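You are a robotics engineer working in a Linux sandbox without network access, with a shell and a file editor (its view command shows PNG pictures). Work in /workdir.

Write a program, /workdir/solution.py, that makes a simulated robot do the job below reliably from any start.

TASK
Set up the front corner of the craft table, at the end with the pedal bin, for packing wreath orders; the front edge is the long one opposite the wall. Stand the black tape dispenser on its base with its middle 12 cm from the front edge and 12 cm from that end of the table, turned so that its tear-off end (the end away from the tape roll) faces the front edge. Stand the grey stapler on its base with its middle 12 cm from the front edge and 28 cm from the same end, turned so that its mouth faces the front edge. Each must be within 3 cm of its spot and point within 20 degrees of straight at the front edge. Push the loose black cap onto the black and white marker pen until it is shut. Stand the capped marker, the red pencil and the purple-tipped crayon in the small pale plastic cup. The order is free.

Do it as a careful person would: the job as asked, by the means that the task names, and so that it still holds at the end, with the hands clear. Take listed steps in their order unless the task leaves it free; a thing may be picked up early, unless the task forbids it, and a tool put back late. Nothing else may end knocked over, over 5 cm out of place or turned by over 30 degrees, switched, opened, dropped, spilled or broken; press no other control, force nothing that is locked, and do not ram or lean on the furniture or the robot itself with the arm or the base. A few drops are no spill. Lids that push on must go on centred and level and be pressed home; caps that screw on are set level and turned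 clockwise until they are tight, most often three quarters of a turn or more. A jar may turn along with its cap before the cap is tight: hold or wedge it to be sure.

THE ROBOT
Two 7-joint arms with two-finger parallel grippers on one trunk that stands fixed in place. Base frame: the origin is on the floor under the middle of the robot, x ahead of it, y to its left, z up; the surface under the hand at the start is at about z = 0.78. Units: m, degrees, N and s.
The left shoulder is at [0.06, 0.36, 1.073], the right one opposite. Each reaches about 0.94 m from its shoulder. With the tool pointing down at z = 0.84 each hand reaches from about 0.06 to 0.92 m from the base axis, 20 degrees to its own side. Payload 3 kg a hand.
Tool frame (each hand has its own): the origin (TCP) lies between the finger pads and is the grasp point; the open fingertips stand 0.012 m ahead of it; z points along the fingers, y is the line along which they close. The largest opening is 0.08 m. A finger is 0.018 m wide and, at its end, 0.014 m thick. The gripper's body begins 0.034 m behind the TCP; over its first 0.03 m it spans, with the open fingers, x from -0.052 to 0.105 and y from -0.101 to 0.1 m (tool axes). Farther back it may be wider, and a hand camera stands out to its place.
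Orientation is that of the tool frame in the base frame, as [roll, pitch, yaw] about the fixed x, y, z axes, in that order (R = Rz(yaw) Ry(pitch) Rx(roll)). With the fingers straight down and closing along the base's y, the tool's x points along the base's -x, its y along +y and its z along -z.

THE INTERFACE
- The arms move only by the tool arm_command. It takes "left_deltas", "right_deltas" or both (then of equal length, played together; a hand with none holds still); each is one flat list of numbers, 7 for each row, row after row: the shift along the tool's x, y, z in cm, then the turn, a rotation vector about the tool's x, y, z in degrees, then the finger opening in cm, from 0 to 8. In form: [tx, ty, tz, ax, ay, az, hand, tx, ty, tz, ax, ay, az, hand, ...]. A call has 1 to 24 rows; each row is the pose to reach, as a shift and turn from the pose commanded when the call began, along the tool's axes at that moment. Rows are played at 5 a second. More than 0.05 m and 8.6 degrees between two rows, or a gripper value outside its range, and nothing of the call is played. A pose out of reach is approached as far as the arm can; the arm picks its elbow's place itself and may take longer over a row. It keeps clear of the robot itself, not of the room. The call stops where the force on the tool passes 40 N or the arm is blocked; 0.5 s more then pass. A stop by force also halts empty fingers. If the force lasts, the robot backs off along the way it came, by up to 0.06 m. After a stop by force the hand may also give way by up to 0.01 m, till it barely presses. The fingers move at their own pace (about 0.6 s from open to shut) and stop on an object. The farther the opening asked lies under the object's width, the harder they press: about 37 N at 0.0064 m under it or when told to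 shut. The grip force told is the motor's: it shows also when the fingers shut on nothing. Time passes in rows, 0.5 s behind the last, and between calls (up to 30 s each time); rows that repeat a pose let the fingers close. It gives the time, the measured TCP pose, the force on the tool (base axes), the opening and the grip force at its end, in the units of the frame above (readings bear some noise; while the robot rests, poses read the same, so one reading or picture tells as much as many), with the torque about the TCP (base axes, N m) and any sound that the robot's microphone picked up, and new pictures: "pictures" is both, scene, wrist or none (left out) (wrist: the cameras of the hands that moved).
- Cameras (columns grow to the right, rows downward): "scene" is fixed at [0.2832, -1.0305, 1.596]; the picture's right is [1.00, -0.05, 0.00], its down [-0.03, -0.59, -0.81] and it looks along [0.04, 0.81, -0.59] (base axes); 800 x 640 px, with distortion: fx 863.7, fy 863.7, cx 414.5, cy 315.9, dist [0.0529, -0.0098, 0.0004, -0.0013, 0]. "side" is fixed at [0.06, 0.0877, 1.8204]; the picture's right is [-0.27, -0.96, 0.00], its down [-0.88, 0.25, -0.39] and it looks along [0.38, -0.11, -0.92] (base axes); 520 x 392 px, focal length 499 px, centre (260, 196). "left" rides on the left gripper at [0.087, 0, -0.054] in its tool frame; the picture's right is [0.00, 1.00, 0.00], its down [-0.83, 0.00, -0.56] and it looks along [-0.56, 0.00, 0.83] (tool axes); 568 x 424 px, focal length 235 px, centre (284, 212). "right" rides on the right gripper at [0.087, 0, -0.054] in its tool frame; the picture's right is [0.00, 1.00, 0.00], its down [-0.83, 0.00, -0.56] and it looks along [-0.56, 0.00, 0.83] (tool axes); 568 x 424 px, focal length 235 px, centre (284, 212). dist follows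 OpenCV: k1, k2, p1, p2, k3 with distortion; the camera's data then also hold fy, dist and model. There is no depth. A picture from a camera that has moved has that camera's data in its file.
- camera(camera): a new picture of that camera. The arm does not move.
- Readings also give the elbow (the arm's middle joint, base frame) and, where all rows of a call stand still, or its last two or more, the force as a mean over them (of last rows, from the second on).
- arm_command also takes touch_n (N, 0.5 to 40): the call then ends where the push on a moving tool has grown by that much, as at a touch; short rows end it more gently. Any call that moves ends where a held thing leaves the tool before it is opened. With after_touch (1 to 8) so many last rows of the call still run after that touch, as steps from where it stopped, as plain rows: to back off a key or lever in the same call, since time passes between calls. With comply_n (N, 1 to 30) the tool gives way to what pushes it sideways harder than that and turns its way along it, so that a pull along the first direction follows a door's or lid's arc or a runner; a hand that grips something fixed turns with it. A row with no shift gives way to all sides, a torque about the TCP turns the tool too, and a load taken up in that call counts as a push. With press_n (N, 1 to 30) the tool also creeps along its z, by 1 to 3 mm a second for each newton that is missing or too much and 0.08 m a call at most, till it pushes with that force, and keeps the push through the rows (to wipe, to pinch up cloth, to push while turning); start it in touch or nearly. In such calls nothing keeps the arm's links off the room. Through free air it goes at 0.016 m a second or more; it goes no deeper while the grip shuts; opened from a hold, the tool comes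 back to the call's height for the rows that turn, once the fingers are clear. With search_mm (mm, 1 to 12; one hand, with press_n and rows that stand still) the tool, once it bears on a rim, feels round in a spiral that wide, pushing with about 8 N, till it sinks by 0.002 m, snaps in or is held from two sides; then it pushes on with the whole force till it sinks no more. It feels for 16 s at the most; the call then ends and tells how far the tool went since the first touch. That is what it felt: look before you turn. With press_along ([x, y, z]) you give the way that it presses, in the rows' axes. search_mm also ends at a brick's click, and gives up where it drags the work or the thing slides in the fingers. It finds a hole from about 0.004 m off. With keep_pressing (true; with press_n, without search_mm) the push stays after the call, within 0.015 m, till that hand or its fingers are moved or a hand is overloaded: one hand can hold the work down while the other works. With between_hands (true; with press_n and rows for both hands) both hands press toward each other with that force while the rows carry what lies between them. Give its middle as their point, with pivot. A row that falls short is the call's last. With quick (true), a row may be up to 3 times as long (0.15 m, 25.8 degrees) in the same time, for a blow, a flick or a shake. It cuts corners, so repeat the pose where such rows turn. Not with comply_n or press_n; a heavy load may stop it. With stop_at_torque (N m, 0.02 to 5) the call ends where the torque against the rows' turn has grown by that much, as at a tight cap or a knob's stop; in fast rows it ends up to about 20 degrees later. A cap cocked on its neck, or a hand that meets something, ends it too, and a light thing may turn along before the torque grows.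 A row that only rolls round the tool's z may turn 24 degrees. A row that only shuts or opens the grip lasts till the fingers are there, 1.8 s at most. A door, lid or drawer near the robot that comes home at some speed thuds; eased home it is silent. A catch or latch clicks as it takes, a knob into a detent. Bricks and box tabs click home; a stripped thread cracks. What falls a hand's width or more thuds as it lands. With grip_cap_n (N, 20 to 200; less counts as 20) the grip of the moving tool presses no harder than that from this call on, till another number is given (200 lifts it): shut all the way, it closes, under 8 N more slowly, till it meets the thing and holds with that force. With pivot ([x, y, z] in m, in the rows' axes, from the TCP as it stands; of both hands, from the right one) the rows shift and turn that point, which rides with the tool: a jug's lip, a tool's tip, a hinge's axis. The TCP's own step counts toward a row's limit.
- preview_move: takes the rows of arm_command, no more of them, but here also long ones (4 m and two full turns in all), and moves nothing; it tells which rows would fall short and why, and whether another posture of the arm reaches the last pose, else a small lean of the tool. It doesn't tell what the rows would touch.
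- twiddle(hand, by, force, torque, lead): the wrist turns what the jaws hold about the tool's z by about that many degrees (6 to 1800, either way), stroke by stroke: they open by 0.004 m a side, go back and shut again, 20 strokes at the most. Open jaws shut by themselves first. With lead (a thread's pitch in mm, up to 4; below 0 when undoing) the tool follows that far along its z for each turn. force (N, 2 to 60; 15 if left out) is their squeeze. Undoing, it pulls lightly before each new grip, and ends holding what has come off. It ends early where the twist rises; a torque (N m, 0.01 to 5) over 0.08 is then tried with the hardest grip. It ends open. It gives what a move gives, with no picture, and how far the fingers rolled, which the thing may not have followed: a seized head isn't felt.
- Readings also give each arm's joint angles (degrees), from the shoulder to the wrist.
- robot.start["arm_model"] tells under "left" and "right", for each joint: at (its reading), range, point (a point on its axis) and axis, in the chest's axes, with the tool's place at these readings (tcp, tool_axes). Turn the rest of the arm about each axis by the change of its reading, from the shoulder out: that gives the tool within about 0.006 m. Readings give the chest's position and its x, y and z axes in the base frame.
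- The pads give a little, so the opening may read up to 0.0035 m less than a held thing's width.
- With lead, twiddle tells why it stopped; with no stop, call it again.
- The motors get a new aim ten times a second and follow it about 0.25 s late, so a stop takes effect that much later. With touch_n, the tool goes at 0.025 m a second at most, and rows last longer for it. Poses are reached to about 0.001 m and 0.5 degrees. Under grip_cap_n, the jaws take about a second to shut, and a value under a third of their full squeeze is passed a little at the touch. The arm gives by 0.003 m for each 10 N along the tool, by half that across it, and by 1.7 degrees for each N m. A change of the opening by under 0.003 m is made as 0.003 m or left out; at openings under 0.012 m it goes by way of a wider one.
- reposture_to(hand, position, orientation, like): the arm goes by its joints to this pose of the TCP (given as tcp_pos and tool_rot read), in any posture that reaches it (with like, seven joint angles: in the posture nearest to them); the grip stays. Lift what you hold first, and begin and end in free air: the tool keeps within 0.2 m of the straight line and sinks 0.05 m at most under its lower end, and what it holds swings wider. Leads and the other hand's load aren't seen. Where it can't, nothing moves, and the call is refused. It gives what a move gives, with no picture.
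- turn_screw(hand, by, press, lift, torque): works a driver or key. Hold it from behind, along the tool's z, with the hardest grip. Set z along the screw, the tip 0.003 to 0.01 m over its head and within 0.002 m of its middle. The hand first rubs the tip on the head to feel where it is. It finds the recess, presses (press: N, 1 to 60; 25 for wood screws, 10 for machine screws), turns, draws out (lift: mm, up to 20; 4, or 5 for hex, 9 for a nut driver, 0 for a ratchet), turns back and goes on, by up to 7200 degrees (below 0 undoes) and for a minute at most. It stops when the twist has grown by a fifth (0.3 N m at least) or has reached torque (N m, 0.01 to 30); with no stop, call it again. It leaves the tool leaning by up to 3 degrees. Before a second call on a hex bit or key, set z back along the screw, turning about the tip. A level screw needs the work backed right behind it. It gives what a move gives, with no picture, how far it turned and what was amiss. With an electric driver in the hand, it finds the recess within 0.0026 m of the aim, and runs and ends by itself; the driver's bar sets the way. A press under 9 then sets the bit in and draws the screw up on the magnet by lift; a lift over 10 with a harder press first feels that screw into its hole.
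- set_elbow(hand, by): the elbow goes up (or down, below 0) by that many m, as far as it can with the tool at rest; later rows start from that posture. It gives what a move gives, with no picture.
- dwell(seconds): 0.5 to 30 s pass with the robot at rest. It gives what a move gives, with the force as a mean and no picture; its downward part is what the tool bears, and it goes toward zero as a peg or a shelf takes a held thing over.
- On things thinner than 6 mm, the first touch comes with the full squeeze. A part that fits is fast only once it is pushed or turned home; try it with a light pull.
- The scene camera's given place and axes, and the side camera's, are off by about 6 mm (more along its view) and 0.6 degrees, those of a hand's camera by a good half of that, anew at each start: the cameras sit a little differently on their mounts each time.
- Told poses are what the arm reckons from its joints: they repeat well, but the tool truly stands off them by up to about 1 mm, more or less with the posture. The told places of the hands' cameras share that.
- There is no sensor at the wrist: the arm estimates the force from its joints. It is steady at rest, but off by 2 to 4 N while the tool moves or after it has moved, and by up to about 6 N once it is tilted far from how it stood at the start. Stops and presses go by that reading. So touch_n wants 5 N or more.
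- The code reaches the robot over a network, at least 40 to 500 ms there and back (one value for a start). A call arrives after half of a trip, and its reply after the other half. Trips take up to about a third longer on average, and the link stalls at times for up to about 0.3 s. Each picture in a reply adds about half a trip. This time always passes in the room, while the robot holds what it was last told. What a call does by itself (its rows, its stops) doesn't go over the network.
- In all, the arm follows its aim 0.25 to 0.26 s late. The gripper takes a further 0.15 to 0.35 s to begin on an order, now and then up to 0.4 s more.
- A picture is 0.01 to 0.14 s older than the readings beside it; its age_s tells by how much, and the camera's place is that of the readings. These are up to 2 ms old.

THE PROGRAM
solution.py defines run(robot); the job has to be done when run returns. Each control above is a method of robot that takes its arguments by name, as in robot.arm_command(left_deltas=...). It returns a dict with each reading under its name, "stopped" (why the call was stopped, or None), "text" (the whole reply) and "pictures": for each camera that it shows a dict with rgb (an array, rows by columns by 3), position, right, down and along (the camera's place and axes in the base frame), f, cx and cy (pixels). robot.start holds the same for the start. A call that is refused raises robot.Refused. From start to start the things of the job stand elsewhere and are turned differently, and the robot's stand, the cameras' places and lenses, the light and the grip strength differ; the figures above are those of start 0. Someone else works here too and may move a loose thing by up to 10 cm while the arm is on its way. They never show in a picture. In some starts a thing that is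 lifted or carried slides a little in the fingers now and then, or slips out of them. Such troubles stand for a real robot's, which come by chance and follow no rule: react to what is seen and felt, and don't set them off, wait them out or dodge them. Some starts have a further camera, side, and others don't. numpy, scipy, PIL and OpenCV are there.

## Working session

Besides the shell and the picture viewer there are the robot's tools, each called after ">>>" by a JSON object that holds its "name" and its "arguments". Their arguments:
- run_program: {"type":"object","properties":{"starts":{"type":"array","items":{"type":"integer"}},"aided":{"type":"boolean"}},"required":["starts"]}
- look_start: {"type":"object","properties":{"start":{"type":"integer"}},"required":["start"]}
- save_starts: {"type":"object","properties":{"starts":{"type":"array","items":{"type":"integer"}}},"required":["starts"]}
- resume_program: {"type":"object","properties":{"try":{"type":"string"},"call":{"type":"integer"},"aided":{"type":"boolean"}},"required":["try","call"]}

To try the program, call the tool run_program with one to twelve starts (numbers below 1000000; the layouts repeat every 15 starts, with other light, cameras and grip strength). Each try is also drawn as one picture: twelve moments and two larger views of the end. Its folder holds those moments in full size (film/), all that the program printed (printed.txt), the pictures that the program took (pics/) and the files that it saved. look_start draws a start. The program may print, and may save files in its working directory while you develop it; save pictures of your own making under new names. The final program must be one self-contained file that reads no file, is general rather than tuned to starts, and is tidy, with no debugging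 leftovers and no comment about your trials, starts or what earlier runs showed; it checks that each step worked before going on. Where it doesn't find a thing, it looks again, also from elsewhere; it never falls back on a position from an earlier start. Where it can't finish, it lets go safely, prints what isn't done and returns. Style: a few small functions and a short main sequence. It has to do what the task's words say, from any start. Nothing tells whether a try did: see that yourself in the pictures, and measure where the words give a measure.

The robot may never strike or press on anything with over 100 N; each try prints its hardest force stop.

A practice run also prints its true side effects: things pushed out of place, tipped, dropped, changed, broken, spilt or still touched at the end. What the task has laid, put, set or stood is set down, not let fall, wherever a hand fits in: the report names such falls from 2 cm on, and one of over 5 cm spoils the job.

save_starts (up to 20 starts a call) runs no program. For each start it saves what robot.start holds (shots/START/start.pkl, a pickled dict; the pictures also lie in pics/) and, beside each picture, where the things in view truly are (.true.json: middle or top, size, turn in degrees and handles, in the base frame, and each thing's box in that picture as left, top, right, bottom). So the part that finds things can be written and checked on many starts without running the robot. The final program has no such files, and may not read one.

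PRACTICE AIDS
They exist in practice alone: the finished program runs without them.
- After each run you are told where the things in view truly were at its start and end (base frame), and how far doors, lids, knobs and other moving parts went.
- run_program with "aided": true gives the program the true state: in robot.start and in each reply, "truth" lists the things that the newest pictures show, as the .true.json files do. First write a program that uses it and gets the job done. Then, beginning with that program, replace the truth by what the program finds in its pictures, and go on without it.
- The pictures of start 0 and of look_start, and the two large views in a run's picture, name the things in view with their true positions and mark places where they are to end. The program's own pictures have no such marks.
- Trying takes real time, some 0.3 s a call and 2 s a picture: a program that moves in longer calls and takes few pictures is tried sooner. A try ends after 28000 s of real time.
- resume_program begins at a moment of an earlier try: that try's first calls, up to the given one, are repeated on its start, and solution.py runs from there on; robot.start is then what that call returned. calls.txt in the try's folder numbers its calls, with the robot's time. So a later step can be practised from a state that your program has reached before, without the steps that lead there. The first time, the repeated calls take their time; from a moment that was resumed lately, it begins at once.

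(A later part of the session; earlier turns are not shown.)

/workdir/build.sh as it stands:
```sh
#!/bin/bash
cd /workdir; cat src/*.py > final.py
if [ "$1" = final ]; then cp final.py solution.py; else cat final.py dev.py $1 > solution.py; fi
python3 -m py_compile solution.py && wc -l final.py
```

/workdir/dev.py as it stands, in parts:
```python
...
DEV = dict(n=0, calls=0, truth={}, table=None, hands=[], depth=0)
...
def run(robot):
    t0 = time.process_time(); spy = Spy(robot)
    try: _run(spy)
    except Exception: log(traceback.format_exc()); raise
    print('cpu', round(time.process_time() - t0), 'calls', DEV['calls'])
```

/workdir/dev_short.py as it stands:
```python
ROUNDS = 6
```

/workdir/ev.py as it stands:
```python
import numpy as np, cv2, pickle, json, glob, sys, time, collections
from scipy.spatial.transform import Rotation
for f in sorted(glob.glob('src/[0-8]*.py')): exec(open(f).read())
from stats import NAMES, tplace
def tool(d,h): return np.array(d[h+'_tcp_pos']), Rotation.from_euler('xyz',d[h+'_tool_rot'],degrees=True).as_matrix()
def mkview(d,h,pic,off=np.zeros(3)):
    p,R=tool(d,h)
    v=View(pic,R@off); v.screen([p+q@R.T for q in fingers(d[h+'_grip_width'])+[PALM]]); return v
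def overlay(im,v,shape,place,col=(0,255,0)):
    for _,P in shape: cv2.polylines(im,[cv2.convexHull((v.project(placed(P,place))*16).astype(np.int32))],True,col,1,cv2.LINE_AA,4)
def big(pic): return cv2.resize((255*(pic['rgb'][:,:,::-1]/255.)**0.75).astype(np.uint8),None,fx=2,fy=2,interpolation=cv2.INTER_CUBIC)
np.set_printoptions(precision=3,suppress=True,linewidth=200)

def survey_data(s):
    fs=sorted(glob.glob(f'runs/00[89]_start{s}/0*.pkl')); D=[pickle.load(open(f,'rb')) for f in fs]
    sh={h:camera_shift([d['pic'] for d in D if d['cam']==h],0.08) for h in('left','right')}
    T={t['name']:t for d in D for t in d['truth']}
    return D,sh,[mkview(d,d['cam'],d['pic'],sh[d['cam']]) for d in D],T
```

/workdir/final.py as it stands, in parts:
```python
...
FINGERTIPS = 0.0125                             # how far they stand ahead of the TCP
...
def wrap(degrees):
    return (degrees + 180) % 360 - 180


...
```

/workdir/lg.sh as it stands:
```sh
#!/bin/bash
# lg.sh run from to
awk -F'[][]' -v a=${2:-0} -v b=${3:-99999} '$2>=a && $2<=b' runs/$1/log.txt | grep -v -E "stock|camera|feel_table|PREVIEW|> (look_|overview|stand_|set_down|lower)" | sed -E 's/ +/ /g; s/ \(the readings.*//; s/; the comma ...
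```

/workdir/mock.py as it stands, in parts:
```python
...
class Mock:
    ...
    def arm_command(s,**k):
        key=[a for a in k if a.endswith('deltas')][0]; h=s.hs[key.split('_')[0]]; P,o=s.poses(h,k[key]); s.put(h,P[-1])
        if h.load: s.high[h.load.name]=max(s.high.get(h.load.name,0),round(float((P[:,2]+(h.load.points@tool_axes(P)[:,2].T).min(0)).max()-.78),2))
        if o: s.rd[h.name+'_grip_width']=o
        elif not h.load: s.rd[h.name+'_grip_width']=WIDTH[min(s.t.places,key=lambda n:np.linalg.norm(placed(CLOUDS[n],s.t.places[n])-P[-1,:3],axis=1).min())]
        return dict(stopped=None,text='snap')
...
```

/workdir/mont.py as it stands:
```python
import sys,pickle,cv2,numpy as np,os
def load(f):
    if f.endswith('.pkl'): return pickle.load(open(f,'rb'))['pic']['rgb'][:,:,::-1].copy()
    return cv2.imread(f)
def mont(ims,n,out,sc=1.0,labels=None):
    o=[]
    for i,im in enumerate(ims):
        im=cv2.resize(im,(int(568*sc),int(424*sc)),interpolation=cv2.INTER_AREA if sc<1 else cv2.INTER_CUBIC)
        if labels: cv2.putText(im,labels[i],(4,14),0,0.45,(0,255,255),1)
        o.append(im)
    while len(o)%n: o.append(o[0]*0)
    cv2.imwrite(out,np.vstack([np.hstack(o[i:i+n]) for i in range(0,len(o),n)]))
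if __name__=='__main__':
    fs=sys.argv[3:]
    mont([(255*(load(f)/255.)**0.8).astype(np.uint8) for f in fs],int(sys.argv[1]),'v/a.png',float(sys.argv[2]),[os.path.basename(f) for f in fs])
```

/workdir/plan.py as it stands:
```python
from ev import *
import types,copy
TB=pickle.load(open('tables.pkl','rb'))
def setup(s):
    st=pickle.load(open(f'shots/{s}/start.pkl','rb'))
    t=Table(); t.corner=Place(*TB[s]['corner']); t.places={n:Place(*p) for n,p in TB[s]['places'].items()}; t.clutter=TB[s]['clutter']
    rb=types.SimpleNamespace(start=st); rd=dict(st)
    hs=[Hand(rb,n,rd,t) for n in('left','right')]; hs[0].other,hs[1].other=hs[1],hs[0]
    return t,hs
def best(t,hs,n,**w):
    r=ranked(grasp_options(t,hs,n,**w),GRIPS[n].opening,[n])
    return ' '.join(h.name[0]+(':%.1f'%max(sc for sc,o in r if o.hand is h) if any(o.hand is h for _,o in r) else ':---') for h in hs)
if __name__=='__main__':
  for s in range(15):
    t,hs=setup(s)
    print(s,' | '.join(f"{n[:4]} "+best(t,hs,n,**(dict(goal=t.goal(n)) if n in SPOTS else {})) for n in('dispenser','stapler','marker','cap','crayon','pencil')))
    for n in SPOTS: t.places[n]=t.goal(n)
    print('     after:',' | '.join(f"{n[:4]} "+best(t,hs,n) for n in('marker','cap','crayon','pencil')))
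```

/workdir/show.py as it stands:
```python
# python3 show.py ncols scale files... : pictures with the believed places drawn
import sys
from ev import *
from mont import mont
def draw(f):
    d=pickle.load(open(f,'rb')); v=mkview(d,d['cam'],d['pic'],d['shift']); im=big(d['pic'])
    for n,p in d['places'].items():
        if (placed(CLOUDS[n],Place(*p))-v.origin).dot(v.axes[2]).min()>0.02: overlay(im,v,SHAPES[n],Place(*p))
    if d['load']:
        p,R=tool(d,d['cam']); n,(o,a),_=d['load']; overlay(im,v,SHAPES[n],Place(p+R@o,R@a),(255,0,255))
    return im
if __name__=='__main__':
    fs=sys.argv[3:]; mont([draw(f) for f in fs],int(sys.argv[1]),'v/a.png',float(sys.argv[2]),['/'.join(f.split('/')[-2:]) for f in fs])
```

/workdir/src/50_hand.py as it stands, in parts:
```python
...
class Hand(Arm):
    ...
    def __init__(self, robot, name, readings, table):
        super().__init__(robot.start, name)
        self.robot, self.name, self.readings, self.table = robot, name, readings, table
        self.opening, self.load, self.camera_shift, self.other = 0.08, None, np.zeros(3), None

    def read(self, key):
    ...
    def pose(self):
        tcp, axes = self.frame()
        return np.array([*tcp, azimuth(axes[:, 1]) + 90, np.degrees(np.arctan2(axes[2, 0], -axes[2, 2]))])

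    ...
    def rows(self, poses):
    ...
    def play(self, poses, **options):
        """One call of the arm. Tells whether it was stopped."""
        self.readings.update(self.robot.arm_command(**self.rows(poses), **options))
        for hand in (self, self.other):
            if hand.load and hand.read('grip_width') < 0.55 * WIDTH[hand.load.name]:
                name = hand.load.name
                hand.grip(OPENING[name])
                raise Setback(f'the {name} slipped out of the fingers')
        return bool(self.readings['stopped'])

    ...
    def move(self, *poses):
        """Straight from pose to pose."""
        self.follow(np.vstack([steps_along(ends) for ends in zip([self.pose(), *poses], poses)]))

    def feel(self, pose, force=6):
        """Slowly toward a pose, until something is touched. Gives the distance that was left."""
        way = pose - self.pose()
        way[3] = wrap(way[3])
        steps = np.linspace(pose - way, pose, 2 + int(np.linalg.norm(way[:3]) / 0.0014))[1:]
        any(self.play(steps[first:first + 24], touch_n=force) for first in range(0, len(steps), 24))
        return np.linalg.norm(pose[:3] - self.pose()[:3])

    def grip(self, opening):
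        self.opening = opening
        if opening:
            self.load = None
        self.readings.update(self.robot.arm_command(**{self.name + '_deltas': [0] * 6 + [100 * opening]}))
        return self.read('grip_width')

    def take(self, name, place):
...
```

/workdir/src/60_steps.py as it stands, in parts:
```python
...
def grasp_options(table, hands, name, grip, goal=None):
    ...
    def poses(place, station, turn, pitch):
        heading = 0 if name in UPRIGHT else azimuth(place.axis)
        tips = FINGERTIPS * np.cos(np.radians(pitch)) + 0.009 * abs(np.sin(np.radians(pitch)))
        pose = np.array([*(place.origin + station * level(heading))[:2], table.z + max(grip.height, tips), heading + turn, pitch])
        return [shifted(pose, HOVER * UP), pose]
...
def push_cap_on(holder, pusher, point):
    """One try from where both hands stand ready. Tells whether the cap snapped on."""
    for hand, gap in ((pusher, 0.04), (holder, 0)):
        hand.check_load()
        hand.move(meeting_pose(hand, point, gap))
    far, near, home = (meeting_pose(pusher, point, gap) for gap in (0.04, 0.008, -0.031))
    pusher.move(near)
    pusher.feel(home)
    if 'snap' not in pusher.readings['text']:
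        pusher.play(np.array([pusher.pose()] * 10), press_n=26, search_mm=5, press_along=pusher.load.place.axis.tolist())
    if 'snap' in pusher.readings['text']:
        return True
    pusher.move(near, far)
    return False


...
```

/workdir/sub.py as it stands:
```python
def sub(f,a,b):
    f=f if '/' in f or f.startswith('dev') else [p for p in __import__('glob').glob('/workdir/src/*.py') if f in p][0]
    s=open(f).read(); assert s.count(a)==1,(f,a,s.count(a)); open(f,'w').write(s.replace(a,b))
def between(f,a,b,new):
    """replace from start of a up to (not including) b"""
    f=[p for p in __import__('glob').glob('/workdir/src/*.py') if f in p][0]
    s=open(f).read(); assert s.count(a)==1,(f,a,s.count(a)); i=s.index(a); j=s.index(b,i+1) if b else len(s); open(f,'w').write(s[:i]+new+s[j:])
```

```bash
cd /workdir && cat > /tmp/ed.py <<'EOF'
import sys; sys.path.insert(0,'/workdir')
from sub import *
between('50_', "    def feel(self", "    def grip(self", '''    def feel(self, pose, force=6):
        """Slowly toward a pose, until a touch has stopped the hand twice at one place. Gives the distance left."""
        least = np.inf
        for _ in range(4):
            way = pose - self.pose()
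            way[3] = wrap(way[3])
            steps = np.linspace(pose - way, pose, 2 + int(np.linalg.norm(way[:3]) / 0.0014))[1:]
            touched = any(self.play(steps[first:first + 24], touch_n=force) for first in range(0, len(steps), 24))
            left = np.linalg.norm(pose[:3] - self.pose()[:3])
            if not touched or abs(left - least) < 0.001:
                break
            least = min(least, left)
        return left

''')
sub('50_', """        self.readings.update(self.robot.arm_command(**self.rows(poses), **options))
""", """        self.readings.update(self.robot.arm_command(**self.rows(poses), **options))
        self.heard_snap |= 'snap' in self.readings['text']
""")
sub('50_', """        self.opening, self.load, self.camera_shift, self.other = 0.08, None, np.zeros(3), None
""", """        self.opening, self.load, self.other = 0.08, None, None
        self.camera_shift, self.heard_snap = np.zeros(3), False
""")
sub('60_', """    pusher.move(near)
    pusher.feel(home)
    if 'snap' not in pusher.readings['text']:
""", """    pusher.move(near)
    pusher.heard_snap = False
    pusher.feel(home)
    if not pusher.heard_snap:
""")
sub('60_', """    if 'snap' in pusher.readings['text']:
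        return True
    pusher.move(near, far)
    return False
""", """    if not pusher.heard_snap:
        pusher.move(near, far)
    return pusher.heard_snap
""")
sub('60_', "tips = FINGERTIPS * np.cos(np.radians(pitch)) + 0.009 * abs(np.sin(np.radians(pitch)))", "tips = FINGERTIPS * np.cos(np.radians(pitch)) + 0.009 * abs(np.sin(np.radians(pitch))) + 0.0008")
sub('dev.py', "print('cpu', round(time.process_time() - t0), 'calls', DEV['calls'])", "print('cpu', round(time.process_time() - t0), 'calls', DEV['calls'], 'MB', __import__('resource').getrusage(0).ru_maxrss // 1024)")
EOF
python3 /tmp/ed.py; ./build.sh dev_short.py; export OMP_NUM_THREADS=1; (python3 mock.py 0 7 1 0.1 > /tmp/0.txt 2>&1 & python3 mock.py 8 14 1 0.1 > /tmp/1.txt 2>&1; wait); cat /tmp/0.txt /tmp/1.txt | cut -c1-400
```

```text
1263 final.py
0 marker crayon  OK mark 0.08 cap 0.19 capp 0.09 disp 0.03 stap 0.03 cray 0.09 penc 0.1  []
1 stapler cap  OK mark 0.05 cap 0.16 capp 0.09 disp 0.03 stap 0.03 cray 0.09 penc 0.1  []
2 cup stapler  OK mark 0.09 cap 0.19 capp 0.09 disp 0.03 stap 0.03 cray 0.09 penc 0.1  []
3 cup pencil  OK mark 0.07 cap 0.16 capp 0.09 disp 0.03 stap 0.03 cray 0.09 penc 0.1  []
4 marker crayon  OK mark 0.08 cap 0.19 capp 0.09 disp 0.03 stap 0.03 cray 0.09 penc 0.1  []
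5 stapler crayon  OK mark 0.06 cap 0.16 capp 0.09 disp 0.06 stap 0.03 cray 0.09 penc 0.09  []
6 cap pencil  OK mark 0.05 cap 0.16 capp 0.11 disp 0.03 stap 0.03 cray 0.09 penc 0.1  []
7 dispenser crayon  OK mark 0.05 cap 0.16 capp 0.09 disp 0.03 stap 0.03 cray 0.09 penc 0.09  []
8 dispenser marker  OK mark 0.05 cap 0.16 capp 0.09 disp 0.07 stap 0.03 cray 0.09 penc 0.1 ['dispenser'] []
9 cap pencil  OK mark 0.05 cap 0.16 capp 0.09 disp 0.03 stap 0.03 cray 0.09 penc 0.1  []
10 pencil cap  OK mark 0.08 cap 0.16 capp 0.1 disp 0.03 stap 0.03 cray 0.09 penc 0.1  []
11 cup stapler  OK mark 0.08 cap 0.16 capp 0.09 disp 0.03 stap 0.03 cray 0.09 penc 0.1  []
12 stapler dispenser  OK disp 0.08 mark 0.06 cap 0.16 capp 0.09 stap 0.03 cray 0.09 penc 0.09 ['dispenser', 'marker'] ['capped marker: no hand has room and reach for it @shut_marker/obtain']
13 stapler dispenser  OK mark 0.09 cap 0.16 capp 0.09 disp 0.03 stap 0.03 cray 0.09 penc 0.09  []
14 dispenser marker  OK mark 0.05 cap 0.16 capp 0.09 disp 0.03 stap 0.03 cray 0.09 penc 0.09  []
```

>>> {"name": "run_program", "arguments": {"starts": [7,9,13,14,2], "aided": true}}

```text
start 7: the program ran to its end; ended at 783 s after 426 calls; force stops 0; side effects: none; picture: runs/017_start7/film.png
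truly, at the start (base frame, m): marker pen middle [0.541, -0.01, 0.789], turned 0.0 degrees; glue stick cup middle [0.714, 0.135, 0.81], turned -107.0 degrees; pencil middle [0.384, 0.138, 0.784], turned 97.0 degrees; crayon middle [0.402, 0.281, 0.784], turned -20.0 degrees; tape dispenser middle [0.519, 0.145, 0.816], turned -120.0 degrees; craft table right corner top [0.43, -0.11, 0.78], turned -90.0 degrees; stapler middle [0.371, 0.441, 0.796], turned -90.0 degrees; stapler arm middle [0.371, 0.44, 0.821], turned to -0.0 degrees (shut 0.0, open 9.0); marker pen cap middle [0.54, -0.21, 0.802], turned -90.0 degrees; bead jar lid middle [0.815, -0.155, 0.859], turned -90.0 degrees; small bowl middle [0.71, -0.08, 0.801], turned -90.0 degrees; sponge middle [0.73, -0.24, 0.796]; bead jar middle [0.815, -0.155, 0.821], turned -90.0 degrees
truly, at the end (base frame, m): marker pen middle [0.709, 0.12, 0.84], turned 175.0 degrees; glue stick cup middle [0.714, 0.134, 0.81], turned -107.0 degrees; pencil middle [0.69, 0.131, 0.87], turned -168.0 degrees; crayon middle [0.514, 0.071, 0.784], turned 90.0 degrees; tape dispenser middle [0.419, -0.212, 0.816], turned 1.0 degrees; craft table right corner top [0.43, -0.11, 0.78], turned -90.0 degrees; stapler middle [0.415, -0.052, 0.796], turned 2.0 degrees
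truly, parts that move: stapler arm turns from 0 (shut) to 9 (open) degrees: -0 at the start, -0 to -0 on the way, -0 at the end
Setback: the crayon slipped out of the fingers
Setback: the crayon slipped out of the fingers
Setback: no hand has room and reach for it
Setback: no hand has room and reach for it
Setback: no hand has room and reach for it
Setback: no hand has room and reach for it
Done: the capped marker is in its place.
Done: the dispenser is in its place.
Done: the stapler is in its place.
Not done: the crayon is not in its place.
Done: the pencil is in its place.
cpu 136 calls 426 MB 456

start 9: the program ran to its end; ended at 619 s after 318 calls; force stops 0; side effects: none; picture: runs/017_start9/film.png
truly, at the start (base frame, m): marker pen middle [0.541, -0.16, 0.789], turned 0.0 degrees; glue stick cup middle [0.747, -0.042, 0.81], turned 21.0 degrees; pencil middle [0.327, -0.015, 0.784], turned -84.0 degrees; crayon middle [0.468, 0.269, 0.784], turned -57.0 degrees; tape dispenser middle [0.492, 0.017, 0.816], turned -120.0 degrees; craft table right corner top [0.43, -0.26, 0.78], turned -90.0 degrees; stapler middle [0.313, 0.257, 0.796], turned -90.0 degrees; marker pen cap middle [0.54, -0.36, 0.802], turned -90.0 degrees; bead jar lid middle [0.815, -0.305, 0.859], turned -90.0 degrees; small bowl middle [0.71, -0.23, 0.801], turned -90.0 degrees; sponge middle [0.73, -0.39, 0.796]; stapler arm middle [0.313, 0.256, 0.821], turned to -0.0 degrees (shut 0.0, open 9.0); bead jar middle [0.815, -0.305, 0.821], turned -90.0 degrees
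truly, at the end (base frame, m): marker pen middle [0.742, -0.056, 0.84], turned 174.0 degrees; glue stick cup middle [0.746, -0.042, 0.81], turned 22.0 degrees; pencil middle [0.751, -0.072, 0.86], turned 73.0 degrees; crayon middle [0.738, -0.03, 0.825], turned -117.0 degrees; tape dispenser middle [0.421, -0.356, 0.816], turned 0.0 degrees; craft table right corner top [0.43, -0.26, 0.78], turned -90.0 degrees; stapler middle [0.421, -0.196, 0.796], turned 0.0 degrees
truly, parts that move: stapler arm turns from 0 (shut) to 9 (open) degrees: -0 at the start, -0 to 0.4 on the way, -0 at the end
Setback: the fallen cap is not where it was
Setback: the pencil is not to be seen in the cup
Setback: the pencil is not where it was
Done: the capped marker is in its place.
Done: the dispenser is in its place.
Done: the stapler is in its place.
Done: the crayon is in its place.
Done: the pencil is in its place.
cpu 107 calls 318 MB 461

start 13: the program ran to its end; ended at 471 s after 236 calls; force stops 0; side effects: none; picture: runs/017_start13/film.png
truly, at the start (base frame, m): marker pen middle [0.541, 0.04, 0.789], turned 0.0 degrees; glue stick cup middle [0.598, 0.121, 0.81], turned -67.0 degrees; pencil middle [0.352, 0.206, 0.784], turned -106.0 degrees; crayon middle [0.547, 0.307, 0.784], turned 13.0 degrees; tape dispenser middle [0.48, 0.15, 0.816], turned -120.0 degrees; craft table right corner top [0.43, -0.06, 0.78], turned -90.0 degrees; stapler middle [0.562, 0.5, 0.796], turned -90.0 degrees; stapler arm middle [0.562, 0.499, 0.821], turned to -0.0 degrees (shut 0.0, open 9.0); marker pen cap middle [0.54, -0.16, 0.802], turned -90.0 degrees; small bowl middle [0.71, -0.03, 0.801], turned -90.0 degrees
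truly, at the end (base frame, m): marker pen middle [0.606, 0.117, 0.84], turned -143.0 degrees; glue stick cup middle [0.6, 0.131, 0.81], turned -43.0 degrees; pencil middle [0.588, 0.157, 0.863], turned 142.0 degrees; crayon middle [0.585, 0.134, 0.825], turned -75.0 degrees; tape dispenser middle [0.419, -0.158, 0.816], turned 0.0 degrees; craft table right corner top [0.43, -0.06, 0.78], turned -90.0 degrees; stapler middle [0.421, 0.002, 0.796], turned 0.0 degrees
truly, parts that move: stapler arm turns from 0 (shut) to 9 (open) degrees: -0 at the start, -0 to 0.4 on the way, -0 at the end
Done: the capped marker is in its place.
Done: the dispenser is in its place.
Done: the stapler is in its place.
Done: the crayon is in its place.
Done: the pencil is in its place.
cpu 68 calls 236 MB 462

start 14: the program ran to its end; ended at 696 s after 367 calls; force stops 0; side effects: none; picture: runs/017_start14/film.png
truly, at the start (base frame, m): marker pen middle [0.491, 0.04, 0.789], turned 0.0 degrees; glue stick cup middle [0.565, 0.098, 0.81], turned 170.0 degrees; pencil middle [0.263, 0.138, 0.784], turned -94.0 degrees; crayon middle [0.362, 0.53, 0.784], turned 136.0 degrees; tape dispenser middle [0.451, 0.221, 0.816], turned -120.0 degrees; craft table right corner top [0.38, -0.06, 0.78], turned -90.0 degrees; stapler middle [0.266, 0.341, 0.796], turned -90.0 degrees; marker pen cap middle [0.49, -0.16, 0.802], turned -90.0 degrees; small bowl middle [0.66, -0.03, 0.801], turned -90.0 degrees; sponge middle [0.68, -0.19, 0.796]; bead jar lid middle [0.765, -0.105, 0.859], turned -90.0 degrees; stapler arm middle [0.266, 0.34, 0.821], turned to -0.0 degrees (shut 0.0, open 9.0); bead jar middle [0.765, -0.105, 0.821], turned -90.0 degrees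; welcome sign middle [0.763, 0.622, 0.801], turned -84.0 degrees
truly, at the end (base frame, m): marker pen middle [0.566, 0.083, 0.84], turned 177.0 degrees; glue stick cup middle [0.566, 0.098, 0.81], turned 169.0 degrees; pencil middle [0.537, 0.106, 0.862], turned 137.0 degrees; crayon middle [0.577, 0.108, 0.827], turned 96.0 degrees; tape dispenser middle [0.369, -0.158, 0.816], turned 0.0 degrees; craft table right corner top [0.38, -0.06, 0.78], turned -90.0 degrees; stapler middle [0.37, 0.001, 0.796], turned 1.0 degrees
truly, parts that move: stapler arm turns from 0 (shut) to 9 (open) degrees: -0 at the start, -0 to 0.3 on the way, -0 at the end
Setback: the dispenser is not where it was
Done: the capped marker is in its place.
Done: the dispenser is in its place.
Done: the stapler is in its place.
Done: the crayon is in its place.
Done: the pencil is in its place.
cpu 98 calls 358 MB 454

start 2: the program ran to its end; ended at 485 s after 246 calls; force stops 1, the hardest at 40 N; side effects: none; picture: runs/017_start2/film.png
truly, at the start (base frame, m): marker pen middle [0.541, -0.06, 0.789], turned 0.0 degrees; glue stick cup middle [0.635, 0.009, 0.81], turned -163.0 degrees; pencil middle [0.35, 0.03, 0.784], turned -90.0 degrees; crayon middle [0.386, 0.391, 0.784], turned -78.0 degrees; tape dispenser middle [0.499, 0.117, 0.816], turned -120.0 degrees; craft table right corner top [0.43, -0.16, 0.78], turned -90.0 degrees; stapler middle [0.347, 0.24, 0.796], turned -90.0 degrees; marker pen cap middle [0.54, -0.26, 0.802], turned -90.0 degrees; bead jar lid middle [0.815, -0.205, 0.859], turned -90.0 degrees; small bowl middle [0.71, -0.13, 0.801], turned -90.0 degrees; sponge middle [0.73, -0.29, 0.796]; stapler arm middle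 [0.347, 0.239, 0.821], turned to -0.0 degrees (shut 0.0, open 9.0); bead jar middle [0.815, -0.205, 0.821], turned -90.0 degrees; brush water jar middle [0.87, -0.31, 0.822], turned -90.0 degrees; paint dish middle [0.885, -0.11, 0.793], turned -90.0 degrees; plywood plaque middle [0.85, 0.03, 0.783], turned -86.0 degrees
truly, at the end (base frame, m): marker pen middle [0.635, -0.006, 0.84], turned -176.0 degrees; glue stick cup middle [0.635, 0.009, 0.81], turned -162.0 degrees; pencil middle [0.641, 0.039, 0.859], turned -76.0 degrees; crayon middle [0.619, 0.012, 0.828], turned 123.0 degrees; tape dispenser middle [0.425, -0.261, 0.816], turned 0.0 degrees; craft table right corner top [0.43, -0.16, 0.78], turned -90.0 degrees; stapler middle [0.424, -0.102, 0.796], turned 0.0 degrees
truly, parts that move: stapler arm turns from 0 (shut) to 9 (open) degrees: -0 at the start, -0 to -0 on the way, -0 at the end
Done: the capped marker is in its place.
Done: the dispenser is in its place.
Done: the stapler is in its place.
Done: the crayon is in its place.
Done: the pencil is in its place.
cpu 74 calls 246 MB 458
```

```bash
cd /workdir; W=160 ./lg.sh 017_start7 140 340; grep -B3 -A1 "40 N" runs/017_start2/log.txt | cut -c1-160
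```

```text
[141] feel left left mm 8.1 F [ 1.2 -0.8 -0.8]
[142] grip left 0.061 0.0615
[144] truth stapler [0.415, -0.052, 0.796] 2.0 0 pic 23
[144] find stapler True 0.69 err mm [0.0, 1.3, -16.7] az -179 tilt 90 true 2.0 0
[149] find stapler True 0.73 err mm [-3.3, -0.5, -16.7] az -179 tilt 90 true 2.0 0
[149] > fetch crayon
[155] approach right [ 0.368 0.293 0.874 159.284 -10. ] j [72 44 -7 84 -7 52 92]
[156] find crayon True 0.82 err mm [2.4, -0.7, -0.7] az -19 tilt 90 true -20.0 0
[159] feel right left mm 0.3 F [-0.1 -1.3 -1.6]
[160] grip right 0 0.0069
[162] STOP stopped in row 6 (right hand): the held thing left the tool
[163] grip right 0.032 0.0321
[163] SETBACK the crayon slipped out of the fingers
[163] > let_go
[165] > survey
[168] truth crayon [0.424, 0.274, 0.784] 0.0 1 pic 26
[188] find cup True 0.73 err mm [0.3, 0.7, -0.7] az 0 tilt 0 true -107.0 0
[195] find cup True 0.81 err mm [-2.7, -0.0, -0.7] az 0 tilt 0 true -107.0 0
[195] in cup capped marker True [0.64, 0.64] err mm [-1.3, -0.2, -3.6] az -107 tilt 26 true 175.0 29
[195] > fetch crayon
[199] approach left [ 0.45 0.274 0.874 -0.716 -10. ] j [ 20 1 -8 150 3 39 -171]
[200] find crayon True 0.78 err mm [-2.5, -0.1, -0.7] az -1 tilt 90 true 0.0 1
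[203] feel left left mm 1.3 F [ 0. -1. -1.9]
[204] grip left 0 0.0069
[207] STOP stopped in row 5 (left hand): the held thing left the tool
[208] grip left 0.032 0.0321
[208] SETBACK the crayon slipped out of the fingers
[208] > let_go
[210] > survey
[215] truth crayon [0.502, 0.231, 0.784] 172.0 3 pic 35
[235] find cup True 0.73 err mm [0.3, 0.9, -0.7] az 0 tilt 0 true -107.0 0
[242] find cup True 0.8 err mm [-2.7, -0.0, -0.7] az 0 tilt 0 true -107.0 0
[242] in cup capped marker True [0.63, 0.65] err mm [-1.4, -0.1, -3.6] az -107 tilt 26 true 175.0 29
[242] > fetch pencil
[246] approach left [ 0.374 0.188 0.874 96.253 -10. ] j [ 35 -9 -5 166 24 18 -77]
[247] find pencil True 0.79 err mm [-2.2, 0.7, -1.0] az 96 tilt 90 true 97.0 0
[250] feel left left mm 0.6 F [ 1.7 0. -0.8]
[251] grip left 0 0.0054
[254] approach left [ 0.614 0.241 1.005 270. 55.86 ] j [ 22 13 -26 120 66 74 50]
[255] truth pencil [0.614, 0.254, 0.953] -90.0 68 pic 44
[255] find cup True 0.73 err mm [-0.2, -3.0, -0.7] az 0 tilt 0 true -107.0 0
[259] feel left left mm 12.2 F [ 0.7 -2.8 0.4]
[260] truth pencil [0.698, 0.133, 0.87] -106.0 90 pic 45
[260] find cup False 0.4 err mm [-0.2, -3.0, -0.7] az 0 tilt 0 true -107.0 0
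[261] grip left 0.0174 0.0174
[267] truth pencil [0.69, 0.131, 0.87] -168.0 91 pic 46
[267] find cup True 0.66 err mm [-1.5, -1.9, -0.7] az 0 tilt 0 true -107.0 0
[272] find cup True 0.76 err mm [-2.7, -0.6, -0.7] az 0 tilt 0 true -107.0 0
[272] in cup capped marker True [0.5, 0.47] err mm [-1.5, -0.7, -3.7] az -107 tilt 26 true 175.0 29
[272] in cup pencil True [0.4, 0.57] err mm [-2.6, 0.1, -2.3] az -138 tilt 7 true -168.0 91
[272] > fetch crayon
[272] SETBACK no hand has room and reach for it
[272] > fetch crayon
[274] approach left [ 0.499 0.232 0.873 171.79 0. ] j [ 16 6 0 146 0 29 8]
[275] find crayon True 0.81 err mm [-1.9, 0.2, -0.7] az 172 tilt 90 true 172.0 3
[278] feel left left mm 1.0 F [-0.2 -2. -0.3]
[279] grip left 0 0.0069
[279] > put_aside left
[281] approach left [ 0.513 0.071 0.823 90. -0.401] j [ 15 24 16 130 -12 28 -49]
[283] feel left left mm 8.1 F [-0.1 -0.1 2. ]
[284] grip left 0.032 0.0318
[286] truth crayon [0.514, 0.07, 0.784] 90.0 0 pic 49
[286] find crayon True 0.84 err mm [-1.2, -0.2, -0.7] az 90 tilt 90 true 90.0 0
[286] > fetch crayon
[286] SETBACK no hand has room and reach for it
[286] > let_go
[288] > survey
[311] find cup True 0.67 err mm [0.3, 0.9, -0.7] az 0 tilt 0 true -107.0 0
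[318] find cup True 0.77 err mm [-2.7, 0.2, -0.7] az 0 tilt 0 true -107.0 0
[318] in cup capped marker True [0.62, 0.49] err mm [-0.3, -0.2, -3.6] az -103 tilt 26 true 175.0 29
[318] in cup pencil True [0.47, 0.62] err mm [-2.3, -1.1, -2.1] az -173 tilt 5 true -168.0 91
[318] > fetch crayon
[318] SETBACK no hand has room and reach for it
[318] > fetch crayon
[320] approach left [ 0.51 0.068 0.873 89.642 0. ] j [ 23 16 10 130 -5 34 -54]
[321] find crayon True 0.84 err mm [-1.2, 0.0, -0.7] az 89 tilt 90 true 90.0 0
[324] feel left left mm 0.3 F [ 0.2 -1.2 -0.6]
[325] grip left 0 0.0069
[325] > put_aside left
[327] approach left [ 0.513 0.071 0.822 90. 0.201] j [ 24 23 8 129 -8 28 -52]
[329] feel left left mm 8.0 F [ 1. -1.3 0.8]
[330] grip left 0.032 0.0318
[332] find crayon True 0.84 err mm [-1.4, -0.2, -0.7] az 90 tilt 90 true 90.0 0
[332] > fetch crayon
[332] SETBACK no hand has room and reach for it
[332] > let_go
[334] > survey
[22]    stock 0.78 [ 0.303 -0.381  0.78 ] {'dispenser': [0.502, 0.116], 'stapler': [0.347, 0.239], 'cup': [0.638, 0.008], 'marker': [0.545, -0.063], 'pencil': [
[22]    > feel_table left
[26]      approach left [  0.443   0.419   0.83  180.      0.   ] j [-19   5   9 158  -4  17  -6]
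[28]      STOP stopped in row 4 (left hand): the force on the tool passed its limit at 40 N (the readings are from after the stop); the commanded pose is now th
[29]      feel left left mm 42.4 F [ 0.7 -0.2  1.7]
```

```bash
cd /workdir && grep -E "stock|SETBACK|find|in cup|truth .*(cap|penc)" runs/017_start9/log.txt | cut -c1-330 | sed -E 's/ +/ /g' | grep -v "find cup" | head -50; W=160 ./lg.sh 017_start14 90 200 | grep -B12 -A8 SETBACK
```

```text
[5] truth pencil [0.327, -0.015, 0.784] -84.0 0 pic 1
[5] truth cap [0.54, -0.36, 0.802] -90.0 0 pic 1
[22] stock 0.78 [ 0.3 -0.477 0.78 ] {'dispenser': [0.491, 0.018], 'stapler': [0.313, 0.257], 'cup': [0.746, -0.04], 'marker': [0.541, -0.159], 'pencil': [0.328, -0.016], 'crayon': [0.468, 0.271], 'fallen cap': [0.522, 0.11]}
[40] stock 0.7798 [ 0.3 -0.477 0.78 ] {'dispenser': [0.491, 0.018], 'stapler': [0.313, 0.259], 'cup': [0.746, -0.041], 'marker': [0.541, -0.159], 'pencil': [0.328, -0.016], 'crayon': [0.468, 0.271], 'fallen cap': [0.522, 0.11]}
[43] find fallen cap False 0.12 err mm [-18.0, 470.1, -13.2] az 61 tilt 90 true -90.0 0
[43] SETBACK the fallen cap is not where it was
[65] stock 0.7798 [ 0.3 -0.477 0.78 ] {'dispenser': [0.518, -0.035], 'stapler': [0.313, 0.259], 'cup': [0.745, -0.04], 'marker': [0.54, -0.159], 'pencil': [0.327, -0.016], 'crayon': [0.467, 0.271], 'cap': [0.538, -0.358]}
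[72] find marker True 0.83 err mm [0.6, -1.0, -0.2] az 90 tilt 90 true 0.0 90
[82] find cap True 0.89 err mm [-1.5, 0.6, 0.3] az 0 tilt 0 true -90.0 0
[90] truth cap [0.451, -0.104, 0.965] -23.0 45 pic 16
[102] truth cap [0.451, -0.041, 0.902] -22.0 45 pic 18
[107] truth cap [0.65, -0.086, 0.978] -45.0 11 pic 19
[113] truth cap [0.741, -0.063, 0.895] -45.0 15 pic 21
[118] truth cap [0.735, -0.081, 0.886] -43.0 29 pic 22
[123] in cup capped marker True [0.55, 0.65] err mm [-1.7, 0.7, -3.1] az -112 tilt 26 true 174.0 29
[128] find dispenser True 0.79 err mm [-1.0, 2.5, -36.2] az 56 tilt 90 true -122.0 0
[133] find dispenser True 0.84 err mm [-0.3, 0.8, -36.2] az 58 tilt 90 true -122.0 0
[144] find dispenser True 0.81 err mm [3.0, 0.1, -36.2] az 180 tilt 90 true 0.0 0
[147] find dispenser True 0.74 err mm [-0.5, 2.4, -36.2] az -179 tilt 90 true 0.0 0
[154] find stapler True 0.63 err mm [-1.7, 0.4, -16.2] az 89 tilt 90 true -90.0 0
[161] find stapler True 0.58 err mm [-0.5, -0.1, -16.2] az 89 tilt 90 true -90.0 0
[172] find stapler True 0.69 err mm [0.0, 0.3, -16.2] az 180 tilt 90 true 0.0 0
[175] find stapler True 0.63 err mm [-1.0, 6.3, -16.2] az -177 tilt 90 true 0.0 0
[180] find crayon True 0.82 err mm [1.1, -1.6, -0.2] az -57 tilt 90 true -57.0 0
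[206] in cup capped marker True [0.65, 0.67] err mm [1.1, -0.5, -3.1] az -109 tilt 26 true 174.0 29
[206] in cup crayon True [0.81, 0.69] err mm [1.5, 1.4, -0.8] az -115 tilt 26 true -118.0 101
[211] find pencil True 0.77 err mm [1.1, -5.5, -0.5] az -83 tilt 90 true -84.0 0
[219] truth pencil [0.683, 0.072, 0.959] 90.0 67 pic 38
[225] truth pencil [0.763, -0.047, 0.87] 27.0 90 pic 39
[232] truth pencil [0.751, -0.072, 0.86] 73.0 62 pic 40
[237] in cup capped marker True [0.65, 0.65] err mm [1.1, -0.7, -3.1] az -110 tilt 26 true 174.0 29
[237] in cup crayon True [0.8, 0.7] err mm [1.9, 0.3, -1.4] az -113 tilt 28 true -117.0 101
[237] in cup pencil False False err mm [13.1, 25.3, 4.2] az -179 tilt 0 true 73.0 62
[244] in cup pencil False False err mm [11.6, 27.1, 4.2] az -179 tilt 0 true 73.0 62
[244] SETBACK the pencil is not to be seen in the cup
[268] stock 0.7798 [ 0.3 -0.477 0.78 ] {'cup': [0.746, -0.042], 'capped marker': [0.742, -0.056], 'dispenser': [0.421, -0.356], 'stapler': [0.421, -0.195], 'crayon': [0.739, -0.029], 'pencil': [0.805, -0.189]}
[276] in cup capped marker True [0.6, 0.68] err mm [-0.5, 0.2, -3.1] az -109 tilt 26 true 174.0 29
[276] in cup crayon True [0.76, 0.75] err mm [-0.4, 2.3, -0.6] az -116 tilt 25 true -117.0 101
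[276] stock 0.7798 [ 0.3 -0.477 0.78 ] {'cup': [0.746, -0.042], 'capped marker': [0.743, -0.056], 'dispenser': [0.421, -0.356], 'stapler': [0.421, -0.195], 'crayon': [0.739, -0.028], 'pencil': [0.805, -0.189]}
[276] SETBACK no hand has room and reach for it
[281] find pencil False 0.28 err mm [53.6, -116.7, -76.5] az 104 tilt 90 true 73.0 62
[281] SETBACK the pencil is not where it was
[303] stock 0.7798 [ 0.3 -0.477 0.78 ] {'cup': [0.744, -0.04], 'capped marker': [0.74, -0.054], 'dispenser': [0.419, -0.355], 'stapler': [0.42, -0.196], 'crayon': [0.736, -0.026]}
[311] in cup capped marker True [0.59, 0.67] err mm [-1.0, 0.8, -3.1] az -108 tilt 26 true 174.0 29
[311] in cup crayon True [0.8, 0.74] err mm [5.4, -2.9, -1.9] az -98 tilt 29 true -117.0 101
[311] in cup pencil False False
[316] in cup pencil True [0.23, 0.55, 0.42] err mm [-2.5, 2.2, -1.2] az -106 tilt 28 true 73.0 62
[316] stock 0.7798 [ 0.3 -0.477 0.78 ] {'cup': [0.744, -0.04], 'capped marker': [0.74, -0.054], 'dispenser': [0.419, -0.355], 'stapler': [0.42, -0.196], 'crayon': [0.742, -0.032], 'pencil': [0.747, -0.07]}
[93] truth marker [0.567, 0.084, 0.84] 177.0 29 pic 15
[93] truth cap [0.568, 0.058, 0.887] -76.0 29 pic 15
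[93] find cup True 0.73 err mm [-0.2, 1.0, -0.4] az 0 tilt 0 true 170.0 0
[98] find cup True 0.72 err mm [-0.7, -0.1, -0.4] az 0 tilt 0 true 170.0 0
[98] in cup capped marker True [0.46, 0.72] err mm [-2.3, -0.7, -3.4] az -86 tilt 26 true 177.0 29
[101] find dispenser True 0.85 err mm [-0.5, 1.1, -36.4] az 60 tilt 90 true -120.0 0
[101] > fetch dispenser
[106] truth dispenser [0.421, 0.272, 0.816] -122.0 0 pic 18
[106] find dispenser False 0.21 err mm [29.5, -49.9, -36.4] az 60 tilt 90 true -122.0 0
[106] SETBACK the dispenser is not where it was
[106] > let_go
[108] > survey
[133] find cup True 0.73 err mm [0.8, 1.0, -0.4] az 0 tilt 0 true 170.0 0
[138] find cup True 0.64 err mm [-0.5, 1.2, -0.4] az 0 tilt 0 true 170.0 0
[138] in cup capped marker True [0.65, 0.59] err mm [-2.0, 0.6, -3.4] az -88 tilt 26 true 177.0 29
[141] find dispenser True 0.85 err mm [-1.1, 1.4, -36.4] az 58 tilt 90 true -122.0 0
[141] > fetch dispenser
[146] find dispenser True 0.78 err mm [0.4, -0.1, -36.4] az 58 tilt 90 true -122.0 0
--
[156] grip right 0.08 0.0798
[158] truth dispenser [0.369, -0.158, 0.816] 0.0 0 pic 29
[158] find dispenser True 0.82 err mm [0.0, -0.2, -36.4] az 180 tilt 90 true 0.0 0
[163] find dispenser True 0.7 err mm [2.5, 2.7, -36.4] az -178 tilt 90 true 0.0 0
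[170] find stapler True 0.61 err mm [1.2, 3.8, -16.4] az 89 tilt 90 true -90.0 0
[170] > fetch stapler
[173] REFUSED reposture_to it found no way there; nothing moved {'position': [0.27, 0.34, 1.08], 'orientation': [180.0, -0.0, -90.56]}
[180] approach right [ 0.267 0.339 0.906 269.436 -15. ] j [ 43 42 35 95 -29 37 -1]
[181] find stapler True 0.61 err mm [1.0, 76.3, -16.4] az 85 tilt 90 true -90.0 0
[185] REFUSED reposture_to it found no way there; nothing moved {'position': [0.27, 0.41, 1.08], 'orientation': [180.0, -15.0, 84.99]}
[189] REFUSED reposture_to it found no way there; nothing moved {'position': [0.27, 0.41, 1.08], 'orientation': [180.0, 15.0, -95.01]}
[193] REFUSED reposture_to it found no way there; nothing moved {'position': [0.27, 0.41, 1.08], 'orientation': [180.0, -15.0, 84.99]}
[196] SETBACK no hand has room and reach for it
[196] > fetch stapler
[197] REFUSED reposture_to it found no way there; nothing moved {'position': [0.27, 0.42, 1.08], 'orientation': [180.0, -10.0, 84.99]}
```

```bash
cd /workdir && W=160 ./lg.sh 017_start14 196 262; ls runs/017_start14 | sed -n 30,36p; grep "stapler" runs/017_start14/log.txt | grep truth; export OMP_NUM_THREADS=1; python3 show.py 2 1.4 runs/017_start14/03[123]_*.pkl runs/017_start9/007_*.pkl
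```

```text
[196] SETBACK no hand has room and reach for it
[196] > fetch stapler
[197] REFUSED reposture_to it found no way there; nothing moved {'position': [0.27, 0.42, 1.08], 'orientation': [180.0, -10.0, 84.99]}
[204] REFUSED reposture_to it found no way there; nothing moved {'position': [0.27, 0.41, 1.08], 'orientation': [180.0, -10.0, 84.99]}
[213] REFUSED reposture_to it found no way there; nothing moved {'position': [0.27, 0.41, 1.08], 'orientation': [180.0, 10.0, -95.01]}
[221] approach right [ 0.267 0.412 0.906 84.987 20. ] j [ 30 83 82 74 -88 65 -160]
[222] find stapler True 0.61 err mm [0.8, -1.7, -16.4] az 89 tilt 90 true -90.0 0
[223] REFUSED reposture_to it found no way there; nothing moved {'position': [0.27, 0.34, 1.08], 'orientation': [180.0, -0.0, -90.72]}
[227] REFUSED reposture_to it found no way there; nothing moved {'position': [0.27, 0.34, 1.08], 'orientation': [180.0, -0.0, 89.28]}
[229] approach right [ 0.267 0.339 0.906 89.284 0. ] j [ 29 79 83 75 -77 86 -166]
[230] find stapler True 0.7 err mm [1.3, 0.3, -16.4] az 90 tilt 90 true -90.0 0
[233] feel right left mm 0.9 F [0.6 1.1 1.2]
[234] grip right 0 0.0356
[234] > put_aside right
[236] approach right [0.428 0.121 0.855 0. 0. ] j [-12 75 80 109 -78 76 -87]
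[238] feel right left mm 8.2 F [ 0.2 0.7 -2.5]
[239] grip right 0.061 0.0605
[241] truth stapler [0.429, 0.122, 0.796] 180.0 0 pic 35
[241] find stapler True 0.71 err mm [1.0, -1.5, -16.4] az 0 tilt 90 true 180.0 0
[241] > fetch stapler
[245] approach right [0.425 0.121 0.906 0. 0. ] j [ 51 22 2 116 -1 43 -126]
[246] find stapler True 0.72 err mm [1.0, -1.2, -16.4] az -1 tilt 90 true 180.0 0
[249] feel right left mm 0.7 F [-0.6 0.8 -0.6]
[250] grip right 0 0.0353
[253] approach right [ 0.374 0.001 0.856 -180. -0.002] j [ 81 13 -31 141 14 28 39]
[255] feel right left mm 8.7 F [-0.4 1.3 -0.6]
[256] grip right 0.061 0.0613
[258] truth stapler [0.37, 0.001, 0.796] 1.0 0 pic 37
[258] find stapler True 0.78 err mm [0.2, -0.2, -16.4] az -179 tilt 90 true 1.0 0
030_look_from_side.pkl
031_look_from_side.pkl
032_fetch.pkl
033_fetch.pkl
034_fetch.pkl
035_set_down.pkl
036_fetch.pkl
[5]        truth stapler [0.266, 0.341, 0.796] -90.0 0 pic 1
[241]          truth stapler [0.429, 0.122, 0.796] 180.0 0 pic 35
[258]        truth stapler [0.37, 0.001, 0.796] 1.0 0 pic 37
```

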